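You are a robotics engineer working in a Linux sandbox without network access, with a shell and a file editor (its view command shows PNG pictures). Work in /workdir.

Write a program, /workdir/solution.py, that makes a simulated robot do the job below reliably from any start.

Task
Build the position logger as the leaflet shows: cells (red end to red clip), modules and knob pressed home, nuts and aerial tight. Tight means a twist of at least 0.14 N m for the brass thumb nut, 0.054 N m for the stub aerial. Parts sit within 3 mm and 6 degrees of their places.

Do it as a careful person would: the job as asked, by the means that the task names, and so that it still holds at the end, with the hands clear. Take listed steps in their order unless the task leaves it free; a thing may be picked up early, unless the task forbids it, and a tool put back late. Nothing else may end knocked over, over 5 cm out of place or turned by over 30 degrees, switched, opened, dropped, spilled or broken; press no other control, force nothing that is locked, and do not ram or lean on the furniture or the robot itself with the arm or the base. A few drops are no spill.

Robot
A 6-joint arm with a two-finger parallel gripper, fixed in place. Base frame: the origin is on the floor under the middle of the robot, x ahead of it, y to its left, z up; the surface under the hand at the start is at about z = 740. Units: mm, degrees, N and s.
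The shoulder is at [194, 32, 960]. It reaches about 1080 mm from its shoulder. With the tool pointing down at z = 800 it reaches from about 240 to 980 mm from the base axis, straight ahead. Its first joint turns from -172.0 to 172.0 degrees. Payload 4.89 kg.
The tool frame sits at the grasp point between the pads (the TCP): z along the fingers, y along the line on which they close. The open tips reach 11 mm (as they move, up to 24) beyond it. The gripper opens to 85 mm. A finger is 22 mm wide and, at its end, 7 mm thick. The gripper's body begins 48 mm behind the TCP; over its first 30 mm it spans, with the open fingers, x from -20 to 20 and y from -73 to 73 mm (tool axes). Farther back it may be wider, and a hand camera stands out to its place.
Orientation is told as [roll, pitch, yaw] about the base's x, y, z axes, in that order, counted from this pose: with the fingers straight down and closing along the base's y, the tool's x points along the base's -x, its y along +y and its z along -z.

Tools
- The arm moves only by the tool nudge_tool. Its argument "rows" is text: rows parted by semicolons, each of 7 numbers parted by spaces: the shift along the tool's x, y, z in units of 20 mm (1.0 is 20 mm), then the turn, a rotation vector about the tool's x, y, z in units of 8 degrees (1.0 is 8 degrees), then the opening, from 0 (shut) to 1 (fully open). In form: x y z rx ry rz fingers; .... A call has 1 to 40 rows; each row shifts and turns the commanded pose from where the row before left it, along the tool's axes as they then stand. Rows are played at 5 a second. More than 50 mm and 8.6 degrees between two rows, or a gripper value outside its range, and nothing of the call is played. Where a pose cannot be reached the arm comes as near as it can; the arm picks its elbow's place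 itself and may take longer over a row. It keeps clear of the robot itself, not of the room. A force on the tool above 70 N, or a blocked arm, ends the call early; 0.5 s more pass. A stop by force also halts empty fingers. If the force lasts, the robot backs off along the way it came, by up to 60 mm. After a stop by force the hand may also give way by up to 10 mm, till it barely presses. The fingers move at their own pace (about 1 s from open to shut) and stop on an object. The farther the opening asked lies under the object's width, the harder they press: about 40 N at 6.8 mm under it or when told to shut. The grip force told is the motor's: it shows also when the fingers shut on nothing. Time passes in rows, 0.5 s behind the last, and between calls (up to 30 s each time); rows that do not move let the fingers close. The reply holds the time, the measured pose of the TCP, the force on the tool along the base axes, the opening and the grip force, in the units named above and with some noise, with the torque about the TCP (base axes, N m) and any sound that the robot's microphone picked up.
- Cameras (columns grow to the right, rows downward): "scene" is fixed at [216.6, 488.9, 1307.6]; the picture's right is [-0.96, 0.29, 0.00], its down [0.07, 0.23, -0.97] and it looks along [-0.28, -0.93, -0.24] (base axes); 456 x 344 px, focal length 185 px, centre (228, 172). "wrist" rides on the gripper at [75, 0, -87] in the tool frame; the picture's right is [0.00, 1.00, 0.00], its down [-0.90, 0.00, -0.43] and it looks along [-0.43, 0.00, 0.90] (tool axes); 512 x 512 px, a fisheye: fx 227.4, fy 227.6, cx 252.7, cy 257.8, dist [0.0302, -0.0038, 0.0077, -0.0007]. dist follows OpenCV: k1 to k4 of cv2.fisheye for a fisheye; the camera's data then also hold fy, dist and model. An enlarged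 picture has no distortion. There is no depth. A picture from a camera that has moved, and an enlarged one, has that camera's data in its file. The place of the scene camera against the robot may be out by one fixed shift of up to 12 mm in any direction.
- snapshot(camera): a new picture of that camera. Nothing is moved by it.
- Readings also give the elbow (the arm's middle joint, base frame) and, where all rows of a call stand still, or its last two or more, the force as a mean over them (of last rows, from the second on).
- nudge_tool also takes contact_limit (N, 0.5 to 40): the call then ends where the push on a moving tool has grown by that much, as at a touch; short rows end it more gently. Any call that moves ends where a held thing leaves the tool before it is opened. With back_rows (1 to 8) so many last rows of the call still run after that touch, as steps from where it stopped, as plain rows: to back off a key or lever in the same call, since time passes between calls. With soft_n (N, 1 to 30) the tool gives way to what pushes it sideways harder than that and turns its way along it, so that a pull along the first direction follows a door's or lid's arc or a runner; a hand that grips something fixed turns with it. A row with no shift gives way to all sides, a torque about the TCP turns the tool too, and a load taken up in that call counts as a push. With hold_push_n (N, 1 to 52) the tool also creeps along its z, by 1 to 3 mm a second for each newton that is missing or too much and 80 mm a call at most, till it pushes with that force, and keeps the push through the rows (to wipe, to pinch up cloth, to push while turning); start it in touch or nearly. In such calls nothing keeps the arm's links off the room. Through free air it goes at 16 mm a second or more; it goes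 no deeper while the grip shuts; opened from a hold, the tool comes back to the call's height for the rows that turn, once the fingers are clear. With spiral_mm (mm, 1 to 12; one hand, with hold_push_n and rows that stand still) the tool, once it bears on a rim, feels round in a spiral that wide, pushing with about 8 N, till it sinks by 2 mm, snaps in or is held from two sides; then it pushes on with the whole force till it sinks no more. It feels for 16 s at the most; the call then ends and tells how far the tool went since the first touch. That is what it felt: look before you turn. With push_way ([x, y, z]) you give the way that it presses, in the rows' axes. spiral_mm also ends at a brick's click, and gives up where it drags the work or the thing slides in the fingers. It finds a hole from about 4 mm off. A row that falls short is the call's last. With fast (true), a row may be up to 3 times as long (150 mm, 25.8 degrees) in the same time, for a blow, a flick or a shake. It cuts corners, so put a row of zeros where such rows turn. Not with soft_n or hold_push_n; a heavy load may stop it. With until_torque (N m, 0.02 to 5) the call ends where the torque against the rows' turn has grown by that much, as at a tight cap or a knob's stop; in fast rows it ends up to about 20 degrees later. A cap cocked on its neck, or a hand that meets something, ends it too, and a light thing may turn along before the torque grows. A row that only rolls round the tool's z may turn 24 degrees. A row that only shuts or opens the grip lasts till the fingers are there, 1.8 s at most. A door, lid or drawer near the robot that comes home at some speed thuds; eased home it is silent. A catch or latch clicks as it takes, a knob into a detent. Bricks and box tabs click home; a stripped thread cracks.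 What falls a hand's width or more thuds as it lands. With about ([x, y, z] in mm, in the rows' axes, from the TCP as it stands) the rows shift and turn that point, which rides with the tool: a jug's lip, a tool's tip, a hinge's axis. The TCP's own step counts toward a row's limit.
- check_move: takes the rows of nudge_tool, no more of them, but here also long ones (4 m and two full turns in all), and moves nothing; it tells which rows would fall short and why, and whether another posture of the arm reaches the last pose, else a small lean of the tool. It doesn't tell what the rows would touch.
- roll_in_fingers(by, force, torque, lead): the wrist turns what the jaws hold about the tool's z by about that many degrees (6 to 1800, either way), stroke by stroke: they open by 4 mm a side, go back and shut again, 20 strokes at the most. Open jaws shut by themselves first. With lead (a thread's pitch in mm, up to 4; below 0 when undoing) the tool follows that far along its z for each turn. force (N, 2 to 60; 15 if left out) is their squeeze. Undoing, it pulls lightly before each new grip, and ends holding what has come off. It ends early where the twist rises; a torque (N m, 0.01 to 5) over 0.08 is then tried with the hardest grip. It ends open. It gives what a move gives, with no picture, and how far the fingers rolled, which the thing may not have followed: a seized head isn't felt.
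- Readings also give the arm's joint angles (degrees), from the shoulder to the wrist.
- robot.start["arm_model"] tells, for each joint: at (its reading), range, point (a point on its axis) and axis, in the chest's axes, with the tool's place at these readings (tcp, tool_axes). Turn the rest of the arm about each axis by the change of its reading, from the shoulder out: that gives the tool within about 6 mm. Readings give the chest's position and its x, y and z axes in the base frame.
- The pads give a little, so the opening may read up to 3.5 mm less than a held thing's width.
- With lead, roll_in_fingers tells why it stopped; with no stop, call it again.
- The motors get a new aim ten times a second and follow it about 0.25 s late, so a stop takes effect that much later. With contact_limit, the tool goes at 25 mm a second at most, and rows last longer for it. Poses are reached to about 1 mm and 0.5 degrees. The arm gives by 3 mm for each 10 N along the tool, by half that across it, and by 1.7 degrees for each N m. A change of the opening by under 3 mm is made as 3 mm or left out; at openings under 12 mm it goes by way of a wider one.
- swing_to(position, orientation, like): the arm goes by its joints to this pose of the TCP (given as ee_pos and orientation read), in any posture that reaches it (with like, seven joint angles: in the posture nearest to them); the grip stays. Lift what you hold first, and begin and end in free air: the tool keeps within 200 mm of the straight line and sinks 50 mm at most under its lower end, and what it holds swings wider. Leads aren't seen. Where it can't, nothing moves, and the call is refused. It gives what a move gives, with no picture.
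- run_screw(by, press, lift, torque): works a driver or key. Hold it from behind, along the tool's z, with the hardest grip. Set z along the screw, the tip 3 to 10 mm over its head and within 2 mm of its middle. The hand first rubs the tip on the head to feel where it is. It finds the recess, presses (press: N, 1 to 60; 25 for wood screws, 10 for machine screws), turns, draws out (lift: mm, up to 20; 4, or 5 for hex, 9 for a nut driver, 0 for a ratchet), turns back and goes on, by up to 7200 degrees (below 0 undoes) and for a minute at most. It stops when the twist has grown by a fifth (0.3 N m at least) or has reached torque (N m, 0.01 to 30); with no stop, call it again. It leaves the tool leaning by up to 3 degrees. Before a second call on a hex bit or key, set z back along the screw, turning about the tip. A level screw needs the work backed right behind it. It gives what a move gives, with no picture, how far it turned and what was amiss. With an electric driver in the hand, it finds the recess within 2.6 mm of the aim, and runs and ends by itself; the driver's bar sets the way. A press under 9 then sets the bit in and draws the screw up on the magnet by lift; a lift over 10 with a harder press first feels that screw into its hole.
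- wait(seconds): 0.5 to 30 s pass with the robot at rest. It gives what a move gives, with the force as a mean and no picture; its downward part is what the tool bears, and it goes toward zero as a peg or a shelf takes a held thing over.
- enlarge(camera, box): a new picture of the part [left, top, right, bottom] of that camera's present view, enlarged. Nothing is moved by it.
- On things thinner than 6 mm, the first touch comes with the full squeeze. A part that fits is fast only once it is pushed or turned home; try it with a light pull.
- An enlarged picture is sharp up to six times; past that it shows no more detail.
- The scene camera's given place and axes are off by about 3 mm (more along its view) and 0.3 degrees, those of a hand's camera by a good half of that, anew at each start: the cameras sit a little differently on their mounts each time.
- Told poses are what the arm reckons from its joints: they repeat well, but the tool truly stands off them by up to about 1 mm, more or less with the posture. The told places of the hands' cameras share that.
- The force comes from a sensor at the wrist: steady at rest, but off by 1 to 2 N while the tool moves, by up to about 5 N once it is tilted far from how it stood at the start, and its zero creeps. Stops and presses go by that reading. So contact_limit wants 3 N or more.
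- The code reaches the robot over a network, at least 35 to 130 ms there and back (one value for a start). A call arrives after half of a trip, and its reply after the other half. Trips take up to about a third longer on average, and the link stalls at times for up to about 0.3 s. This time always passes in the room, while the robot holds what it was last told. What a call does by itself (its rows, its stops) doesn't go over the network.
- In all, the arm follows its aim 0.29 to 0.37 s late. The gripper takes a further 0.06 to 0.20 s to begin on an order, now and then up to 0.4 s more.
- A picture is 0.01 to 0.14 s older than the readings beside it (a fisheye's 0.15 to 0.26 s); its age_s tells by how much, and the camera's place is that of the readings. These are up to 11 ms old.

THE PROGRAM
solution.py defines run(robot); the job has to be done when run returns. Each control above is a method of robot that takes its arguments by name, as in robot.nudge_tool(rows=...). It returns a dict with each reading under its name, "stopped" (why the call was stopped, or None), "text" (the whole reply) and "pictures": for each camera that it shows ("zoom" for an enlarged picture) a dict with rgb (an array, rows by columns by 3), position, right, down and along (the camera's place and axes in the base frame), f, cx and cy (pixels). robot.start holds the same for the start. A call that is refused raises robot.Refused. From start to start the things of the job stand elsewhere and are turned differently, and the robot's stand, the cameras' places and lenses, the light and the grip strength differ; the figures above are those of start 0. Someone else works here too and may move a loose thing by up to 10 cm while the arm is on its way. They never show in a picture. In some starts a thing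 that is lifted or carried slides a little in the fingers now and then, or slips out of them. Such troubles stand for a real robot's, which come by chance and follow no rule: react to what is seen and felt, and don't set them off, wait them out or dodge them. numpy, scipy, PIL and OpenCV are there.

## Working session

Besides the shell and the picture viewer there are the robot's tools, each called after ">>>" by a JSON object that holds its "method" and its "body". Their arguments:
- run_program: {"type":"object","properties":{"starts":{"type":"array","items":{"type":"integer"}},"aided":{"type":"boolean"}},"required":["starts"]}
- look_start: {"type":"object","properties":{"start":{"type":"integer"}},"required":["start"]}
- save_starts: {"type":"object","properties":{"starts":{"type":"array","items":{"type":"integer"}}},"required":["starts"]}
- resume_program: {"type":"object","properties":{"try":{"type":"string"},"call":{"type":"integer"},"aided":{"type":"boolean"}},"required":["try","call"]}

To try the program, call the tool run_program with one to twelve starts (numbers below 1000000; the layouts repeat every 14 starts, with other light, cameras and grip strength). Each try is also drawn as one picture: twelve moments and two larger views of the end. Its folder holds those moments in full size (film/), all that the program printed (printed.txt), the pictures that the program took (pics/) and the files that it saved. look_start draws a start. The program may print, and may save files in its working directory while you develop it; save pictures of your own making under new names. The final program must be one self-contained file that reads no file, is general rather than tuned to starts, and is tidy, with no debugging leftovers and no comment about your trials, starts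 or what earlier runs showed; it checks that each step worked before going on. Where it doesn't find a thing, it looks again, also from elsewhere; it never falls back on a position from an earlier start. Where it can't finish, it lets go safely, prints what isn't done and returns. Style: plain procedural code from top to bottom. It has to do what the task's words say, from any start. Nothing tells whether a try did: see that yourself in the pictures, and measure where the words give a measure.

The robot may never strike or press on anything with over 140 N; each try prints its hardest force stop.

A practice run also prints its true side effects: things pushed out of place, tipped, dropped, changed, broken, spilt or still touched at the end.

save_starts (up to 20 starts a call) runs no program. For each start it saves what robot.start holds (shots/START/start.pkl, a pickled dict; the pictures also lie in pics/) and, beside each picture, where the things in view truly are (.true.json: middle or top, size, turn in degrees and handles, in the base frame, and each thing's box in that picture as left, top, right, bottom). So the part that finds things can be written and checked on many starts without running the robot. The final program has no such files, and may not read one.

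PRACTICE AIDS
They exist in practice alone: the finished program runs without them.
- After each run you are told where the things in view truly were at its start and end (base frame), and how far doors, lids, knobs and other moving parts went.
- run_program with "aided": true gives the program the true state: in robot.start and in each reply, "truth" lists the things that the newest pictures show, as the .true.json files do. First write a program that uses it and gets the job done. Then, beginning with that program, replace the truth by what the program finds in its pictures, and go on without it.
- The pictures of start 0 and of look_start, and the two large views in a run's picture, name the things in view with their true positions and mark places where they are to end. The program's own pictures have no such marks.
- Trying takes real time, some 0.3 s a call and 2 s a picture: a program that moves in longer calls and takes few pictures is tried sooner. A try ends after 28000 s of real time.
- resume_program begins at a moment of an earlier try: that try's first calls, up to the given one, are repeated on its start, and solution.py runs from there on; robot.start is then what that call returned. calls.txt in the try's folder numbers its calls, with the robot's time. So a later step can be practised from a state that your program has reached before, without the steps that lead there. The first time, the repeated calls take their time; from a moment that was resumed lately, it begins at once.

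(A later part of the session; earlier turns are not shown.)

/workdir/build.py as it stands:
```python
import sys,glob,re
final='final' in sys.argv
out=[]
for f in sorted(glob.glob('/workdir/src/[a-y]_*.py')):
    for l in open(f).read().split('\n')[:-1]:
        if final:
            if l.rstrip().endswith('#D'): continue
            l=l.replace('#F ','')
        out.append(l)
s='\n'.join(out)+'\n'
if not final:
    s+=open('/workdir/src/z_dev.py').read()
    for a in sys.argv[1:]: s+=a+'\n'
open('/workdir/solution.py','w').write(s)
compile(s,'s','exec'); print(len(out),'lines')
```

```bash
cd /workdir && cat src/h_handling.py src/i_job.py
```

```text
# ---------------------------------------------------------------- planning a grasp
# Diameter, and the stretch of its axis, by which a round part is held.
ROUND_GRIPS = {"cell": (18.3, 20, 44), "pillar": (10.5, 0, 24), "nut": (19.1, 5, 14), "knob": (17.2, 0, 16), "aerial": (13.3, 0, 24)}
# How far the tips reach past the middle of that stretch when the part goes to its seat: first and second choice.
SEATING_DEPTHS = {"cell": (6, 4), "pillar": (3, -2), "nut": (5, 3), "knob": (3.5, 0), "aerial": (7.5, 5), "cover": (11, 9)}
SKEWS = [(a, b) for a in (-20, -10, 0, 10, 20) for b in (-20, -10, 0, 10, 20) if np.hypot(a, b) < 23]


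def grip_lines(kind, seating):
    """The ways to close on a part: direction, width, middle and half of the line that the pads bear on, cost."""
    if kind == "cover":
        return [(way, 12, np.array([*HANDLE, 19]), 27 * X, 0) for way in (Y, -Y)]
    if kind in PADS:
        _, _, width, depth, _ = PADS[kind]
        return ([(way, depth, 11.15 * Z, width / 2 * X, 0) for way in (Y, -Y)]
                + [(way, width, 11.15 * Z, depth / 2 * Y, 2 if seating else 0.3) for way in (X, -X)])
    diameter, low, high = ROUND_GRIPS[kind]
    lines = [(way, diameter, (low + high) / 2 * Z, (high - low) / 2 * Z, 0) for way in rot(Z, np.arange(0, 360, 15)) @ Y]
    by_the_ends = not seating and kind in ("pillar", "nut", "knob")
    return lines + [(way, high, high / 2 * Z, 4 * X, 3) for way in (Z, -Z)] * by_the_ends


def chosen(grasps, which):
    return types.SimpleNamespace(**{name: values[which] for name, values in vars(grasps).items()})


def way_out(axes):
    """The most upward direction in the plane of the pads."""
    return unit(Z - axes[..., 1] * axes[..., 2:, 1])


def grasps_along(part, grip_line, skew, pitch, depth, aside):
    """Grasps on one grip line: pitched about the closing direction, reaching past its middle, and set off to the side.

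    axes and point are the tool's pose in the part's frame once it is held. With a skew the
    fingers meet the part at that slant, and turn it as they shut."""
    closing, width, middle, half, cost = grip_line
    along = rot(closing, pitch) @ (-Z if abs(closing[2]) < 0.5 else X)
    across = np.cross(closing, along)
    slant = Rotation.from_rotvec(skew[0] * unit(half) + skew[1] * np.cross(closing, unit(half)), degrees=True).as_matrix()
    lean, slope = angle(along @ (part.axes @ slant).T, -Z), abs((part.axes @ slant @ closing)[2])
    lines = (np.linspace(-1, 1, 21)[:, None] * half + np.array([closing, -closing])[:, None] * width / 2) @ slant
    overlap = np.where(abs(lines @ across.T - aside) < 10, depth - lines @ along.T, 0)
    covered = (overlap > 0.8).mean(1).min(0) * 2 * np.linalg.norm(half)
    cost += (lean / 35)**2 + 12 * slope**2 + abs(aside) / 5 + (depth.max() - depth) / 8 + np.hypot(*skew) / 6
    cost += np.maximum(14 - covered, 0) / 4 + 3 * np.maximum(2.8 - overlap.max(1).min(0), 0)
    keep = (lean < 64) & (slope < 0.62) & (covered > 4)
    axes = np.stack([across, np.broadcast_to(closing, along.shape), along], -1)[keep]
    offset = (along * (depth - fingertip(width))[:, None] + across * aside[:, None])[keep]
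    return dict(axes=axes, point=middle + offset, width=np.full(len(axes), float(width)), cost=cost[keep],
                tool_axes=part.axes @ slant @ axes, tool_point=part.origin + (middle + offset @ slant.T) @ part.axes.T,
                span=np.full(len(axes), max(width, 2 * abs(lines @ closing).max())))


def possible_grasps(part, seating, skews=((0, 0),)):
    """The grasps by which a part can be taken where it lies, the best first."""
    if seating:
        pitches = (-90, 90) if part.kind == "cell" else (0,)
        depths, shifts = SEATING_DEPTHS.get(part.kind, (5.2, 3.3)), (0, -4, 4) if part.kind in (*PADS, "cell") else (0,)
    else:
        pitches, depths, shifts = np.arange(0, 360, 7.5), (7, 5, 3, 2, 1, 0, -1, -3, -5, -7), np.arange(-12, 13, 3)
    choices = [grid.ravel() for grid in np.meshgrid(pitches, depths, shifts)]
    families = [grasps_along(part, line, skew, *choices) for line in grip_lines(part.kind, seating) for skew in skews]
    grasps = types.SimpleNamespace(**{name: np.concatenate([family[name] for family in families]) for name in families[0]})
    update_heights(without=part)
    tips = finger_points(grasps.span, TIGHT_PLAY, FINGER[[0, 20]])
    grasps = chosen(grasps, lowest_over(S.heights, tips, grasps.tool_point, grasps.tool_axes) > 0)
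    grasps = chosen(grasps, reachable(grasps.tool_point, grasps.tool_axes))
    grasps = chosen(grasps, np.argsort(grasps.cost)[:20000])
    points, axes = grasps.tool_point, grasps.tool_axes
    room, tight = (np.minimum(gauge(points, axes, grasps.span), gauge(points + 10 * way_out(axes), axes, grasps.span))
                   for gauge in (clearance, tight_clearance))
    crowded = lowest_over(S.wide_heights, finger_points(grasps.span), points, axes) < 0
    grasps.opening = grasps.span + np.where(room > 0, PLAY, TIGHT_PLAY)
    grasps.cost += 4 * (room <= 0) + np.maximum(2.5 - np.where(room > 0, room, tight), 0) + 0.6 * crowded + effort(points, axes) / 250
    update_heights()
    order = np.argsort(grasps.cost)
    return chosen(grasps, order[room[order] > 0.8] if seating else order[tight[order] > 0])


def plan_seating(part, seat):
    """A grasp, and the tool's pose at the seat, that put the part in with the tool upright; None if there is none."""
    if part.kind != "cell" and angle(part.axes[:, 2], Z) > 12:
        return None
    turns = rot(Z, np.arange(0, 360, 15) if part.kind in ROUND_GRIPS else [0])
    goals = S.board_axes @ rot(Y, 90 * (part.kind == "cell")) @ turns
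    grasps = possible_grasps(part, True)
    which, goal = np.nonzero((goals[None] @ grasps.axes[:, None])[..., 2, 2] < -0.999)
    grasps = chosen(grasps, which)
    points, axes = world(*seat) + np.einsum("nij,nj->ni", goals[goal], grasps.point), goals[goal] @ grasps.axes
    update_heights(without=part)
    good = reachable(points, axes) & (clearance(points, axes, grasps.width) > 1)
    crowded = lowest_over(S.wide_heights, finger_points(grasps.width), points, axes) < 0
    update_heights()
    if not good.any():
        return None
    best = np.where(good, grasps.cost + 0.4 * crowded + abs(posture(points, axes)[0][:, 5]) / 150, np.inf).argmin()
    return chosen(grasps, best), points[best], axes[best]


def free_spots():
    """A few open places on the tray, well within reach."""
    room = cv2.distanceTransform((S.near_heights == TRAY).astype(np.uint8) & rectangle(0, -55, 590, 270), cv2.DIST_L2, 5)
    reach = np.linalg.norm(world(GRID_U, GRID_V, 0)[..., :2] - SHOULDER[:2], axis=-1)
    merit = np.minimum(room, 36) - abs(reach - 650) / 40 - np.maximum(reach - 800, 0) / 4 - 100 * (room < 14)
    spots = []
    for _ in range(6):
        cell = np.unravel_index(merit.argmax(), merit.shape)
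        spots.append(world(GRID_U[cell], GRID_V[cell], TRAY))
        merit[np.hypot(GRID_U - GRID_U[cell], GRID_V - GRID_V[cell]) < 45] = -np.inf
    return np.array(spots)


def plan_setting_down(kind, grasps):
    """The grasp, and the tool's pose at a free spot, that leave the part as nearly upright as can be; and their cost."""
    model, leans = S.models[kind], np.arange(-60, 61, 7.5)
    level = rot(Y, leans) @ DOWN
    ups = np.einsum("gij,lj->gli", grasps.axes, level[:, 2])
    tcp_height = np.einsum("gli,gi->gl", ups, grasps.point) - (ups @ model.corners.T).min(-1)
    room = tcp_height + np.minimum((finger_points(grasps.width) @ level[:, 2].T).min(1), (BODY @ level[:, 2].T).min(0) - 2)
    tilt = abs(angle(ups, Z) - 90 * (kind == "cell"))
    cost = np.interp(tilt, [0, 7.5, 16, 30, 100, 120, 180], [0, 2.5, 5, 14, 17, 22, 45]) + grasps.cost[:, None]
    cost += (leans / 35)**2 + np.maximum(3 - room, 0) / 2 + 1000 * (room < 1.3)
    spots, yaws = free_spots(), rot(Z, np.arange(0, 360, 15))
    rank, yaw = (grid.ravel() for grid in np.mgrid[:len(spots), :len(yaws)])
    for g, lean in zip(*np.unravel_index(np.argsort(cost, axis=None)[:400], cost.shape)):
        grasp, axes = chosen(grasps, g), yaws[yaw] @ level[lean]
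        points = spots[rank] + axes @ ((grasp.point - model.middle) @ grasp.axes)
        points[:, 2] = spots[0, 2] + tcp_height[g, lean]
        good = reachable(points, axes) & (clearance(points, axes, grasp.width) > 1)
        if good.any():
            joints = posture(points, axes)[0]
            outward = (axes @ grasp.axes[2] * unit((points - SHOULDER) * [1, 1, 0])).sum(1)
            awkward = 25 * rank + abs(joints[:, 5]) / 3 + abs(joints[:, 4] - 90) / 3 + 150 * abs(outward + 0.2) * (tilt[g, lean] > 25)
            best = np.where(good, awkward, np.inf).argmin()
            note("set down: tilt", tilt[g, lean], "lean", leans[lean], "room", room[g, lean], "at", on_board(spots[rank[best]]))  #D
            return cost[g, lean], grasp, points[best], axes[best]
    return None


def tidied(part):
    """The part's pose with a slight tilt taken as none, and a round part's y axis level."""
    axes = part.axes
    if part.kind == "pillar" and axes[2, 2] < 0:
        axes = axes @ rot(X, 180)
    if angle(axes[:, 2], Z) < 4:
        axes = rot(Z, heading(axes[:, 0]))
    if part.kind in ROUND_GRIPS:
        axes = frames(axes[:, 2])
    model = S.models[part.kind]
    sunk = -height_over(S.support[0], (model.corners - model.middle) @ axes.T + part.middle).min()
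    part.middle = part.middle + np.clip(sunk, 0, 2) * Z
    part.axes, part.origin = axes, part.middle - axes @ model.middle
    return part


# ---------------------------------------------------------------- taking and leaving parts
def pick(part, grasp):
    point, axes = grasp.tool_point, grasp.tool_axes
    out = way_out(axes)
    note("pick lean", angle(axes[:, 2], -Z), "width", grasp.width, "opening", grasp.opening, "cost", grasp.cost, "grasp", grasp.point)  #D
    travel(point + 16 * out, axes, grasp.opening)
    if follow([(point + 16 * out, axes), (point + 0.5 * out, axes)], 4, contact_limit=6) and (S.point - point) @ out > 2.5:
        raise Trouble("the fingers met something on their way down")
    trim(point, axes)
    error = (measured()[0] - point) @ axes * [1, 0, 1]
    set_opening(0)
    note("gap", S.reading["finger_gap"], "F", S.reading["ft_force"])  #D
    if not grasp.width - 5.5 < S.reading["finger_gap"] < grasp.span + 2:
        raise Trouble("the fingers did not close on the part")
    S.held = placed(part.kind, grasp.axes.T, -grasp.point @ grasp.axes - error)
    S.held.width = grasp.width
    S.loose = [other for other in S.loose if other is not part]
    update_heights()
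    shift(9 * out, 3)


def slide_in_fingers():
    """Looks at the held part and takes its place in the fingers from that; returns how far it has slid and turned."""
    point, axes = measured()
    expected = placed(S.held.kind, axes @ S.held.axes, point + axes @ S.held.origin)
    lens = dict(S.lens, eye=point + axes @ CAMERA, axes=S.camera_axes @ axes.T)
    half = min(int((S.models[expected.kind].radius + 14) * 1.75), 150)
    view = calibrated(zoom(project(lens, expected.middle), half))
    freedom = np.array([[*axes[:, 0], 0, 0, 0], [*axes[:, 1] / 4, 0, 0, 0], [*axes[:, 2], 0, 0, 0], [0, 0, 0, *axes[:, 1]]])
    seen = refine(expected.kind, [view], expected.axes, expected.middle, freedom, masked=False)
    slide = (seen.middle - expected.middle) @ axes
    turn = Rotation.from_matrix(seen.axes @ expected.axes.T).as_rotvec(degrees=True) @ axes[:, 1]
    note("in hand", expected.kind, slide, "turn", turn, "edge", seen.edge, "gap", S.reading["finger_gap"], keep=([view], seen))  #D
    return slide, turn


def let_go():
    """Opens the fingers just enough, and rises; returns where the part was left."""
    point, axes = measured()
    held, S.held = S.held, None
    set_opening(held.width + PLAY)
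    shift(8 * Z, 4)
    return placed(held.kind, axes @ held.axes, point + axes @ held.origin)


def set_down(point, axes, moved):
    travel(point + 4 * Z, axes, still=2)
    slide_in_fingers()
    follow([(point - 1.5 * Z, axes)], 1.5, contact_limit=3)
    note("down", (measured()[0] - point), S.reading["stopped"] and "touch", S.reading["ft_force"])  #D
    S.loose.append(let_go())
    S.loose[-1].moved = moved
    update_heights()


def stand_up(part):
    """Moves a part that cannot go straight to its seat to a free spot, turning it upright as far as the hand can."""
    twins = [part]
    if part.kind == "pillar" and part.axes[2, 2] < 0.5:
        twins.append(placed("pillar", part.axes @ rot(X, 180), 2 * part.middle - part.origin))
    plans = []
    for twin in twins:
        part.axes, part.origin = twin.axes, twin.origin
        grasps = possible_grasps(part, False)
        if grasps.cost.min(initial=99) > 4:
            grasps = possible_grasps(part, False, SKEWS)
        plan = len(grasps.cost) and plan_setting_down(part.kind, chosen(grasps, slice(3000)))
        plans += [plan] if plan else []
    if not plans:
        raise Trouble(f"the {part.kind} cannot be taken where it lies")
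    _, grasp, point, axes = min(plans, key=lambda plan: plan[0])
    pick(part, grasp)
    set_down(point, axes, part.moved + 1)


def free_the_hand():
    """After trouble: backs off upward, and sets down what is still held."""
    S.point, S.axes = measured()
    if not S.held:
        set_opening(max(S.opening, S.reading["finger_gap"] + PLAY * (S.opening == 0)))
        shift(12 * Z, 4)
        return
    shift(6 * Z, 2)
    grasp = types.SimpleNamespace(axes=S.held.axes.T[None], point=-(S.held.origin @ S.held.axes)[None],
                                  width=np.array([S.held.width]), cost=np.zeros(1))
    plan = plan_setting_down(S.held.kind, grasp)
    set_down(*plan[2:], 1)


# ---------------------------------------------------------------- fitting the parts
COVER_LEVEL = BOARD + 24
STEPS = ([("cell", (u - 32.2, v, 771)) for u, v in CELL_SEATS]
         + [(name, (u, v, BOARD)) for name, (u, v, *_) in PADS.items()]
         + [("pillar", (u, v, BOARD)) for u, v in STUDS]
         + [("cover", (0, 0, COVER_LEVEL))]
         + [("nut", (u, v, COVER_LEVEL + 3)) for u, v in STUDS]
         + [("aerial", (*AERIAL_POST, 788)), ("knob", (*PADS["encoder"][:2], 789))])
# How far above its seat a part first meets what takes it.
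ENTRIES = {"cell": 15, "pillar": 35, "cover": 15, "nut": 8, "aerial": 6, "knob": 10}
# Lead of the thread in mm, and the twist to tighten it to in N m.
THREADS = {"nut": (0.8, 0.22), "aerial": (0.7, 0.08)}


def lower(point, axes, entry):
    """Brings the held part over its seat and down till it touches; returns how far above the seat that is."""
    over = point + (entry + 3) * Z
    travel(over, axes, still=2)
    slide_in_fingers()
    if follow([(over, axes)], 4, contact_limit=5):
        raise Trouble("the part met something above its seat")
    trim(over, axes)
    S.snapped = False
    follow([(point - 1.5 * Z, axes)], 1.5, contact_limit=4)
    state("touch", point)  #D
    return measured()[0][2] - point[2]


def press_with_fingertips(kind, seat, axes):
    """Presses on the top of a part with the shut fingers."""
    top = 9.1 if kind == "cell" else S.models[kind].corners[:, 2].max()
    point = world(*seat) + 32.2 * S.board_axes[:, 0] * (kind == "cell") + (top - fingertip(0)) * Z
    travel(point + 14 * Z, axes)
    set_opening(0)
    follow([(point, axes)], 2, contact_limit=4)
    state("tips touch", point)  #D
    push(50, 12)
    state("tips push", point)  #D
    push(1)
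    shift(10 * Z, 5)


def press_home(kind, seat, point, axes):
    """Puts in a cell, a module or the knob, and presses until it snaps."""
    entry = ENTRIES.get(kind, 6.5)
    height = lower(point, axes, entry)
    if height > entry - 2 and not S.snapped:
        push(12, 4, spiral_mm=3)
        state("spiral", point)  #D
        if measured()[0][2] - point[2] > entry - 1.8 and not S.snapped:
            raise Trouble(f"the {kind} did not enter its seat")
    for force in (20, 32):
        if not S.snapped:
            push(force)
            state(f"push {force}", point)  #D
    push(1)
    state("unload", point)  #D
    part = let_go()
    if not S.snapped:
        press_with_fingertips(kind, seat, axes)
    return part


def slip_on(kind, point, axes):
    """Lowers a pillar or the cover over the studs."""
    if lower(point, axes, ENTRIES[kind]) > 3:
        push(6, 4, spiral_mm=4)
        state("spiral", point)  #D
        follow([(np.r_[S.point[:2], point[2] - 1.5], S.axes)], 1.5, contact_limit=5)
        state("touch", point)  #D
        if measured()[0][2] - point[2] > 3:
            raise Trouble(f"the {kind} did not go over its studs")
    return let_go()


def screw_on(kind, point, axes):
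    """Sets a nut or the aerial on its thread and turns it until it is tight."""
    lead, torque = THREADS[kind]
    lower(point, axes, ENTRIES[kind])
    push(8, 4, spiral_mm=3)
    state("spiral", point)  #D
    push(1)
    state("unload", point)  #D
    if measured()[0][2] - point[2] > ENTRIES[kind] - 1.3:
        raise Trouble(f"the {kind} did not find its thread")
    held, S.held = S.held, None
    for _ in range(5):
        text = act("roll_in_fingers", by=1800, lead=lead, torque=torque)["text"]
        S.point, S.axes = measured()
        S.opening = S.reading["finger_gap"]
        state("roll", point)  #D
        if "torque asked" in text:
            S.held = held
            return let_go()
        if "nothing" in text:
            break
    raise Trouble(f"the {kind} did not come tight")


def seated(part, seat):
    """Looks whether the part is in its seat."""
    kind = part.kind
    expected = placed(kind, part.axes, world(*seat))
    views = close_views(expected.middle, 150, 290) if kind == "cover" else close_views(expected.middle, 44)
    seen = refine(kind, views, expected.axes, expected.middle)
    note("seated", kind, (seen.middle - expected.middle) @ S.board_axes, "tilt", angle(seen.axes[:, 2], expected.axes[:, 2]), "edge", seen.edge, "col", seen.colour, "snap", S.snapped, keep=(views, seen))  #D
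    return seen.edge > 0.22 and np.linalg.norm(seen.middle - expected.middle) < 4 and angle(seen.axes[:, 2], expected.axes[:, 2]) < 8


def fit(kind, seat):
    """Does one step of the leaflet; returns whether it is done."""
    troubles = 0
    for _ in range(14):
        try:
            part = tidied(find(kind))
            plan = plan_seating(part, seat)
            if not plan:
                stand_up(part)
                continue
            grasp, point, axes = plan
            pick(part, grasp)
            if kind in THREADS:
                part = screw_on(kind, point, axes)
            elif kind in ("pillar", "cover"):
                part = slip_on(kind, point, axes)
            else:
                part = press_home(kind, seat, point, axes)
            S.loose.append(part)
            update_heights()
            if seated(part, seat):
                S.loose.pop()
                S.fitted.append(placed(kind, part.axes, world(*seat)))
                update_heights()
                return True
            raise Trouble(f"the {kind} is not in its seat")
        except Trouble as trouble:
            print(f"{kind}: {trouble}")
            note("TROUBLE", kind, trouble)  #D
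            troubles += 1
            try:
                free_the_hand()
            except Trouble as trouble:
                print(f"{kind}: {trouble}")
            if troubles == 5:
                break
    return False


def prepare(robot):
    S.robot, S.reading, S.lens = robot, robot.start, robot.start["pictures"]["wrist"]
    S.point, S.axes = measured()
    S.opening, S.held, S.snapped = FULL_OPENING, None, False
    S.mount, S.camera_shift = np.zeros(6), S.lens["position"] - S.point - S.axes @ CAMERA
    S.camera_axes = np.array([S.lens["right"], S.lens["down"], S.lens["along"]]) @ S.axes
    S.paints = {name: paint_table(palette) for name, palette in PAINTS.items()}
    S.models = {kind: build_model(solids) for kind, solids in SOLIDS.items()}
    S.kinds, S.loose, S.fitted = [kind for kind, _ in STEPS], [], []
    S.kit = kit_heights()
    S.board_area = grown((S.kit >= BOARD) & rectangle(0, 0, 240, 170), 5)
    S.clutter = np.clip(TABLE + 1.1 * (GRID_V - LEAFLET_FOOT), 812, 1020).astype(np.float32)
    update_heights()


def run(robot):
    robot = logged(robot)  #D
    prepare(robot)
    done = 0
    try:
        done = resume()  #D
        if not done:  #D
            locate_board()  #D
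            survey()  #D
        #F locate_board()
        #F survey()
        while done < len(STEPS) and checkpoint(done) and fit(*STEPS[done]):  #D
        #F while done < len(STEPS) and fit(*STEPS[done]):
            done += 1
        look(world(0, 0, BOARD), 300, S.board[3] + 90, 15, 150)
    except Trouble as trouble:
        print(trouble)
    note("END", done)  #D
    if done < len(STEPS):
        print("Not done:", ", ".join(kind for kind, _ in STEPS[done:]))
    else:
        print("The position logger is built.")
```

```bash
cd /workdir && python build.py 'LAST_STEP=3'
```

```text
1443 lines
```

>>> {"method": "run_program", "body": {"starts": [1,2]}}

```text
start 1: the program ran to its end; ended at 800 s after 468 calls; force stops 0; side effects: none; picture: runs/014_start1/film.png
truly, at the start (base frame, mm): white pillar middle [287.0, -417.0, 752.0], turned 9.0 degrees; white pillar middle [279.0, -507.0, 745.0], turned -88.0 degrees; white pillar middle [370.0, -507.0, 762.0], turned -54.0 degrees; clear cover middle [445.0, -245.0, 774.0], turned 0.0 degrees; yellow lithium cell middle [384.0, -390.0, 759.0], turned -90.0 degrees; yellow lithium cell middle [300.0, -359.0, 759.0], turned 86.0 degrees; controller module middle [409.0, -791.0, 748.0], turned 105.0 degrees; compass module middle [622.0, -685.0, 747.0], turned 168.0 degrees; receiver module middle [603.0, -598.0, 753.0], turned -64.0 degrees; charger module middle [514.0, -611.0, 757.0], turned -124.0 degrees; screen module middle [419.0, -729.0, 757.0], turned -111.0 degrees; encoder module middle [545.0, -774.0, 754.0], turned -107.0 degrees; brass thumb nut middle [266.0, -539.0, 747.0], turned -45.0 degrees; brass thumb nut middle [276.0, -298.0, 750.0], turned -89.0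 degrees; brass thumb nut middle [332.0, -456.0, 757.0], turned -79.0 degrees; brass thumb nut middle [282.0, -600.0, 747.0], turned 33.0 degrees
truly, at the end (base frame, mm): white pillar middle [287.0, -417.0, 752.0], turned 9.0 degrees; white pillar middle [279.0, -507.0, 745.0], turned -88.0 degrees; white pillar middle [370.0, -507.0, 762.0], turned -54.0 degrees; white pillar middle [273.0, -692.0, 752.0], turned 109.0 degrees; clear cover middle [445.0, -245.0, 774.0], turned 0.0 degrees; yellow lithium cell middle [546.0, -419.0, 771.0], turned -91.0 degrees; yellow lithium cell middle [545.0, -503.0, 771.0], turned -90.0 degrees; controller module middle [409.0, -791.0, 748.0], turned 105.0 degrees; compass module middle [622.0, -685.0, 747.0], turned 168.0 degrees; radio module middle [394.0, -672.0, 757.0], turned -75.0 degrees; charger module middle [514.0, -611.0, 757.0], turned -124.0 degrees; screen module middle [419.0, -729.0, 757.0], turned -111.0 degrees; encoder module middle [545.0, -774.0, 754.0], turned -107.0 degrees; brass thumb nut middle [266.0, -539.0, 747.0], turned -45.0 degrees; brass thumb nut middle [276.0, -298.0, 750.0], turned -89.0 degrees; brass thumb nut middle [332.0, -456.0, 757.0], turned -79.0 degrees
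radio: the radio did not enter its seat
radio: the part left the fingers
radio: the radio did not enter its seat
radio: the radio did not enter its seat
radio: the part met something above its seat
Not done: radio, receiver, compass, controller, encoder, screen, charger, pillar, pillar, pillar, pillar, cover, nut, nut, nut, nut, aerial, knob

start 2: the program ran to its end; ended at 1378 s after 842 calls; force stops 0; side effects: none; picture: runs/014_start2/film.png
truly, at the start (base frame, mm): white pillar middle [379.0, -469.0, 762.0], turned 83.0 degrees; white pillar middle [378.0, -440.0, 762.0], turned 37.0 degrees; white pillar middle [323.0, -401.0, 762.0], turned -145.0 degrees; white pillar middle [326.0, -628.0, 762.0], turned 180.0 degrees; clear cover middle [445.0, -195.0, 774.0], turned 0.0 degrees; yellow lithium cell middle [384.0, -340.0, 759.0], turned -90.0 degrees; yellow lithium cell middle [338.0, -340.0, 759.0], turned 90.0 degrees; controller module middle [609.0, -672.0, 747.0], turned -116.0 degrees; compass module middle [464.0, -542.0, 757.0], turned 102.0 degrees; receiver module middle [284.0, -623.0, 748.0], turned 37.0 degrees; radio module middle [435.0, -732.0, 747.0], turned -134.0 degrees; charger module middle [606.0, -601.0, 749.0], turned -9.0 degrees; screen module middle [600.0, -728.0, 747.0], turned 36.0 degrees; encoder module middle [501.0, -625.0, 759.0], turned -70.0 degrees; brass thumb nut middle [275.0, -282.0, 750.0], turned -87.0 degrees; brass thumb nut middle [277.0, -432.0, 750.0], turned -89.0 degrees
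truly, at the end (base frame, mm): white pillar middle [379.0, -469.0, 762.0], turned 83.0 degrees; white pillar middle [378.0, -440.0, 762.0], turned 37.0 degrees; white pillar middle [323.0, -401.0, 762.0], turned -145.0 degrees; white pillar middle [326.0, -628.0, 762.0], turned 180.0 degrees; clear cover middle [445.0, -195.0, 774.0], turned 0.0 degrees; yellow lithium cell middle [546.0, -453.0, 771.0], turned -91.0 degrees; yellow lithium cell middle [546.0, -369.0, 771.0], turned -90.0 degrees; controller module middle [609.0, -672.0, 747.0], turned -116.0 degrees; compass module middle [464.0, -542.0, 757.0], turned 102.0 degrees; receiver module middle [502.0, -435.0, 768.0], turned -90.0 degrees; radio module middle [501.0, -472.0, 767.0], turned -90.0 degrees; charger module middle [606.0, -601.0, 749.0], turned -9.0 degrees; screen module middle [600.0, -728.0, 747.0], turned 36.0 degrees; encoder module middle [501.0, -625.0, 759.0], turned -70.0 degrees; brass thumb nut middle [275.0, -282.0, 750.0], turned -87.0 degrees; brass thumb nut middle [277.0, -432.0, 750.0], turned -89.0 degrees
cell: the part left the fingers
receiver: the receiver did not enter its seat
receiver: the receiver did not enter its seat
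receiver: the part met something above its seat
Not done: compass, controller, encoder, screen, charger, pillar, pillar, pillar, pillar, cover, nut, nut, nut, nut, aerial, knob
```

```bash
cd /workdir && cat runs/014_start1/out.txt
```

```text
0 0s board 0.71 496.00 -464.00 270 
2 6s board 0.80 499.00 -461.00 270 
18 38s board 0.78 [ 499.79 -460.14    0.3   270.06] [ 0.6  -0.02  0.65  0.1   0.1   0.03] 
54 91s identify [ -70.42 -116.15  757.99] cell [ -71.4 -116.1  758.8] tilt 90 s1892 e0.57 c1.93 lead 1892 [o001]
60 104s identify [  78.98 -234.33  747.97] nut [  78.7 -234.3  746.7] tilt 179 s520 e0.45 c1.40 lead 520 [o002]
66 115s identify [149.84  14.13 757.92] charger [150.5  14.  757.5] tilt 0 s978 e0.56 c1.82 lead 978 [o003]
72 128s identify [  46.57 -221.9   747.95] pillar [  46.2 -221.   745.7] tilt 88 s362 e0.61 c1.01 lead 362 [o004]
78 140s identify [ 187.94 -217.18  747.94] knob [ 188.4 -217.9  747.9] tilt 1 s531 e0.58 c1.34 lead 531 [o005]
84 152s identify [-102.3  -198.7   757.87] cell [-100.9 -199.7  758.5] tilt 89 s2078 e0.68 c1.97 lead 2078 [o006]
90 164s identify [-239.02  -56.52  757.84] handle [-237.6  -64.9  773.8] tilt 6 s637 e0.46 c0.68 lead 637 [o007]
96 175s cover twins [(-90, np.float64(0.06)), (3049, np.float64(0.29))] 
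102 185s identify [  46.16 -130.97  757.99] pillar [  46.5 -130.2  761.2] tilt 180 s293 e0.58 c1.09 lead 293 [o008]
108 196s identify [ 138.58 -217.2   747.84] nut [ 139.5 -217.9  746.7] tilt 1 s663 e0.53 c1.96 lead 663 [o009]
114 208s identify [-162.15 -224.25  747.86] nut [-162.3 -224.2  748.9] tilt 91 s579 e0.50 c1.61 lead 579 [o010]
120 220s identify [271.11 -81.12 757.78] screen [268.6 -81.1 756.4] tilt 1 s2263 e0.72 c1.85 lead 2263 [o011]
126 230s identify [331.05 -89.79 747.78] controller [330.5 -91.1 747.3] tilt 0 s1813 e0.56 c2.02 lead 1813 [o012]
132 240s identify [ 232.34 -226.45  747.93] pillar [ 231.4 -227.1  751.2] tilt 180 s288 e0.62 c0.89 lead 288 [o013]
138 251s identify [  -5.06 -167.76  757.81] nut [  -4.2 -167.6  756.9] tilt 7 s615 e0.52 c1.83 lead 615 [o014]
144 262s identify [ -43.81 -212.26  747.89] pillar [ -43.6 -213.2  751.3] tilt 180 s310 e0.60 c1.17 lead 310 [o015]
150 273s identify [311.4   48.19 747.61] encoder [313.7  45.5 753.6] tilt 131 s1195 e0.53 c2.07 lead 1195 [o016]
156 282s identify [320.4  -11.65 747.64] radio [318.6 -11.  747.2] tilt 1 s1207 e0.73 c1.64 lead 1207 [o017]
162 290s identify [225.55 123.54 747.63] compass [225.2 122.1 746.1] tilt 1 s910 e0.62 c1.97 lead 910 [o018]
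168 300s identify [ 176.01 -160.03  757.68] aerial [ 179.5 -173.   777.8] tilt 1 s521 e0.47 c1.37 lead 521 [o019]
174 310s identify [137.32 104.66 747.65] receiver [138.3 103.3 752.5] tilt 51 s978 e0.55 c1.63 lead 978 [o020]
174 310s survey 20 [] 
174 310s STEP 0 cell real 246 
180 321s identify [ -71.37 -116.07  758.8 ] cell [ -71.2 -116.   758.8] tilt 90 s1941 e0.60 c1.93 lead 912 [o021]
180 321s pick lean 0.06 width 18.30 opening 26.30 cost 0.97 grasp [-18.14   0.    32.  ] 
185 331s gap 17.90 F [-0.1, 0.6, 0.3] 
188 335s in hand cell [-1.4  -0.24  2.38] turn -2.31 edge 0.57 gap 17.90 [o022]
194 343s    touch [-0.49 -0.14 13.15] F [-0.1, 0.9, 0.0] gap 17.90 
195 346s    spiral [-1.09 -0.34 -0.25] F [-0.5, 0.1, 1.0] gap 17.90 the tool went since the first touch: [-0.4, 0.5, -13.1] heard: snap stopped in row 4: it sank and bears again, or is held from two sides; the commanded pose is now the measured o 
196 348s    unload [-1.19 -0.34 -0.25] F [-0.1, -0.2, 0.1] gap 17.90 
205 360s seated cell [-1.07 -0.18 -0.83] tilt 1.13 edge 0.53 col 1.68 snap True [o023]
205 360s STEP 1 cell real 301 
211 369s identify [-100.9  -199.74  758.48] cell [-101.2 -199.8  758.5] tilt 88 s2056 e0.66 c1.99 lead 1008 [o024]
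211 369s pick lean 1.59 width 18.30 opening 26.30 cost 1.37 grasp [-18.14   0.    32.  ] 
218 384s gap 17.90 F [-0.4, 0.4, 0.0] 
221 392s in hand cell [ 0.34 -0.06  0.44] turn 3.39 edge 0.59 gap 17.90 [o025]
227 400s    touch [ 0.11  0.37 16.25] F [-0.6, 0.9, -0.2] gap 17.90 
228 403s    spiral [-1.59 -0.53  0.85] F [-0.4, 0.4, 0.4] gap 17.90 the tool went since the first touch: [-1.2, 1.5, -15.3] heard: snap stopped in row 4: it sank and bears again, or is held from two sides; the commanded pose is now the measured o 
229 405s    unload [-1.59 -0.53  0.85] F [-0.6, 0.3, 0.1] gap 17.90 
238 417s seated cell [-1.17 -0.95 -0.72] tilt 0.17 edge 0.57 col 1.40 snap True [o026]
238 417s STEP 2 radio real 367 
244 425s identify [318.58 -10.97 747.22] radio [318.7 -11.  747.3] tilt 1 s1214 e0.74 c1.64 lead 565 [o027]
244 425s set down: tilt 0.00 lean 0.00 room 4.15 at [ 211. -106.  750.] 
244 425s pick lean 0.00 width 22.00 opening 37.57 cost 6.84 grasp [-9.    0.   28.12] 
249 434s gap 22.10 F [-0.4, 0.4, 0.2] 
252 438s in hand radio [ 0.43 -0.18 -0.19] turn 0.19 edge 0.60 gap 22.10 [o028]
253 442s down [ 0.25  0.15 -1.03] None [-0.4, 0.7, 1.5] 
262 454s identify [ 210.9  -105.75  756.19] radio [ 209.4 -106.1  757. ] tilt 0 s1136 e0.68 c1.61 lead 591 [o029]
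262 454s pick lean 0.00 width 22.00 opening 30.00 cost 0.48 grasp [ 0.    0.   31.82] 
269 465s gap 22.10 F [-0.3, 0.4, -0.2] 
273 476s in hand radio [-2.61  0.17  3.34] turn -1.89 edge 0.61 gap 22.10 [o030]
279 485s    touch [ 0.26 -0.16  7.47] F [0.0, 0.3, 0.9] gap 22.10 
280 496s    spiral [-0.24 -1.15  5.27] F [1.6, 0.1, 0.1] gap 22.10 the tool went since the first touch: [-1.1, 0.4, -2.0] stopped in row 4: it sank and bears again, or is held from two sides; the commanded pose is now the measured o 
280 496s TROUBLE radio the radio did not enter its seat 
281 497s set down: tilt 0.00 lean 0.00 room 7.62 at [ 211. -106.  750.] 
283 502s in hand radio [-2.17 -0.05  3.07] turn -0.60 edge 0.60 gap 22.10 [o031]
284 505s down [ 0.08 -0.79  0.  ] touch [-0.4, 0.4, -0.1] 
293 517s identify [ 211.91 -105.89  757.25] radio [ 211.6 -106.1  757.1] tilt 0 s1215 e0.73 c1.65 lead 619 [o032]
293 517s pick lean 0.00 width 22.00 opening 30.00 cost 0.48 grasp [ 0.    0.   31.82] 
300 528s gap 22.10 F [0.0, 0.5, -0.8] 
302 530s !! nudge_tool stopped in row 8: the held thing left the tool; the commanded pose is now the measured one [] [164.28 -72.37 799.1 ] [-0.4, 0.1, -0.5] 0.00 
302 532s TROUBLE radio the part left the fingers 
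341 583s identify [161.92 -64.56 757.78] radio [162.2 -67.3 760. ] tilt 79 s534 e0.55 c1.00 lead 534 [o033]
341 583s survey 1 [] 
347 592s identify [162.15 -67.3  760.04] radio [161.9 -67.1 759.9] tilt 79 s529 e0.55 c1.01 lead 103 [o034]
347 592s set down: tilt 0.00 lean -45.00 room 2.66 at [ 211. -106.  750.] 
347 592s pick lean 33.93 width 26.00 opening 34.00 cost 2.76 grasp [ 0.   16.07 27.22] 
354 604s gap 26.00 F [-0.1, -0.4, 1.9] 
357 610s in hand radio [-1.94 -0.03  2.19] turn 0.17 edge 0.55 gap 26.00 [o035]
358 614s down [-0.46  0.14  2.08] touch [0.2, 2.1, -2.5] 
367 627s identify [ 211.28 -106.29  758.99] radio [ 204.1 -108.4  756.3] tilt 51 s896 e0.64 c1.16 lead 495 [o036]
367 627s set down: tilt 0.00 lean 30.00 room 3.05 at [207. -47. 750.] 
367 627s pick lean 21.45 width 26.00 opening 34.00 cost 2.14 grasp [  0.   -10.36  29.1 ] 
374 638s gap 26.00 F [0.3, 1.4, -1.4] 
377 643s in hand radio [-1.49  0.08  2.16] turn -1.37 edge 0.69 gap 26.00 [o037]
378 646s down [ 0.18 -0.04 -0.  ] touch [0.3, -0.6, 0.8] 
387 658s identify [207.59 -46.91 757.69] radio [207.4 -47.1 757.4] tilt 1 s1104 e0.64 c1.65 lead 568 [o038]
387 658s pick lean 0.00 width 22.00 opening 30.00 cost 0.28 grasp [ 0.    0.   31.82] 
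395 669s gap 22.10 F [0.3, 0.6, -0.5] 
398 675s in hand radio [-2.21 -0.    2.6 ] turn -1.95 edge 0.66 gap 22.10 [o039]
404 684s    touch [ 0.06 -0.26  8.27] F [-0.7, 0.5, 0.8] gap 22.10 
405 694s    spiral [-0.44 -1.25  5.97] F [1.5, 0.7, 0.2] gap 22.10 the tool went since the first touch: [-0.8, 0.9, -1.7] stopped in row 4: it sank and bears again, or is held from two sides; the commanded pose is now the measured o 
405 694s TROUBLE radio the radio did not enter its seat 
406 695s set down: tilt 0.00 lean 0.00 room 8.11 at [ 211. -106.  750.] 
408 698s in hand radio [-2.32 -0.03  3.39] turn -1.83 edge 0.65 gap 22.10 [o040]
409 701s down [-0.39  0.24  0.21] touch [0.0, 0.4, 0.2] 
418 712s identify [ 210.81 -106.42  757.46] radio [ 211.  -106.6  757.3] tilt 0 s1143 e0.69 c1.56 lead 593 [o041]
418 712s pick lean 0.00 width 22.00 opening 30.00 cost 0.48 grasp [ 0.    0.   31.82] 
425 724s gap 22.10 F [0.0, 0.7, -0.5] 
428 728s in hand radio [-2.29 -0.16  3.46] turn -2.51 edge 0.67 gap 22.10 [o042]
434 737s    touch [ 0.36 -0.26  9.37] F [-0.7, 0.5, -0.6] gap 22.10 
435 746s    spiral [-0.54 -1.85  5.27] F [0.4, 0.9, 1.1] gap 22.10 the tool went since the first touch: [-1.9, 0.6, -1.4] stopped in row 4: it sank and bears again, or is held from two sides; the commanded pose is now the measured o 
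435 746s TROUBLE radio the radio did not enter its seat 
436 748s set down: tilt 0.00 lean 0.00 room 7.60 at [ 211. -106.  750.] 
438 751s in hand radio [-2.01 -0.17  3.55] turn -1.33 edge 0.65 gap 22.10 [o043]
439 754s down [-0.07 -0.44  0.42] touch [0.1, 0.6, -0.1] 
448 765s identify [ 211.48 -106.06  757.67] radio [ 211.5 -106.3  757.4] tilt 0 s1204 e0.73 c1.61 lead 613 [o044]
448 765s pick lean 0.00 width 22.00 opening 30.00 cost 0.48 grasp [ 0.    0.   31.82] 
455 777s gap 22.10 F [0.0, 0.4, -0.3] 
458 781s in hand radio [-2.77  0.09  3.46] turn -2.35 edge 0.65 gap 22.10 [o045]
459 784s TROUBLE radio the part met something above its seat 
460 785s set down: tilt 0.00 lean 0.00 room 7.82 at [ 211. -106.  750.] 
462 788s in hand radio [-2.51 -0.33  3.52] turn -2.59 edge 0.66 gap 22.10 [o046]
463 792s down [-0.48 -0.    0.01] touch [-0.2, 0.4, -0.4] 
468 800s END 2 
```

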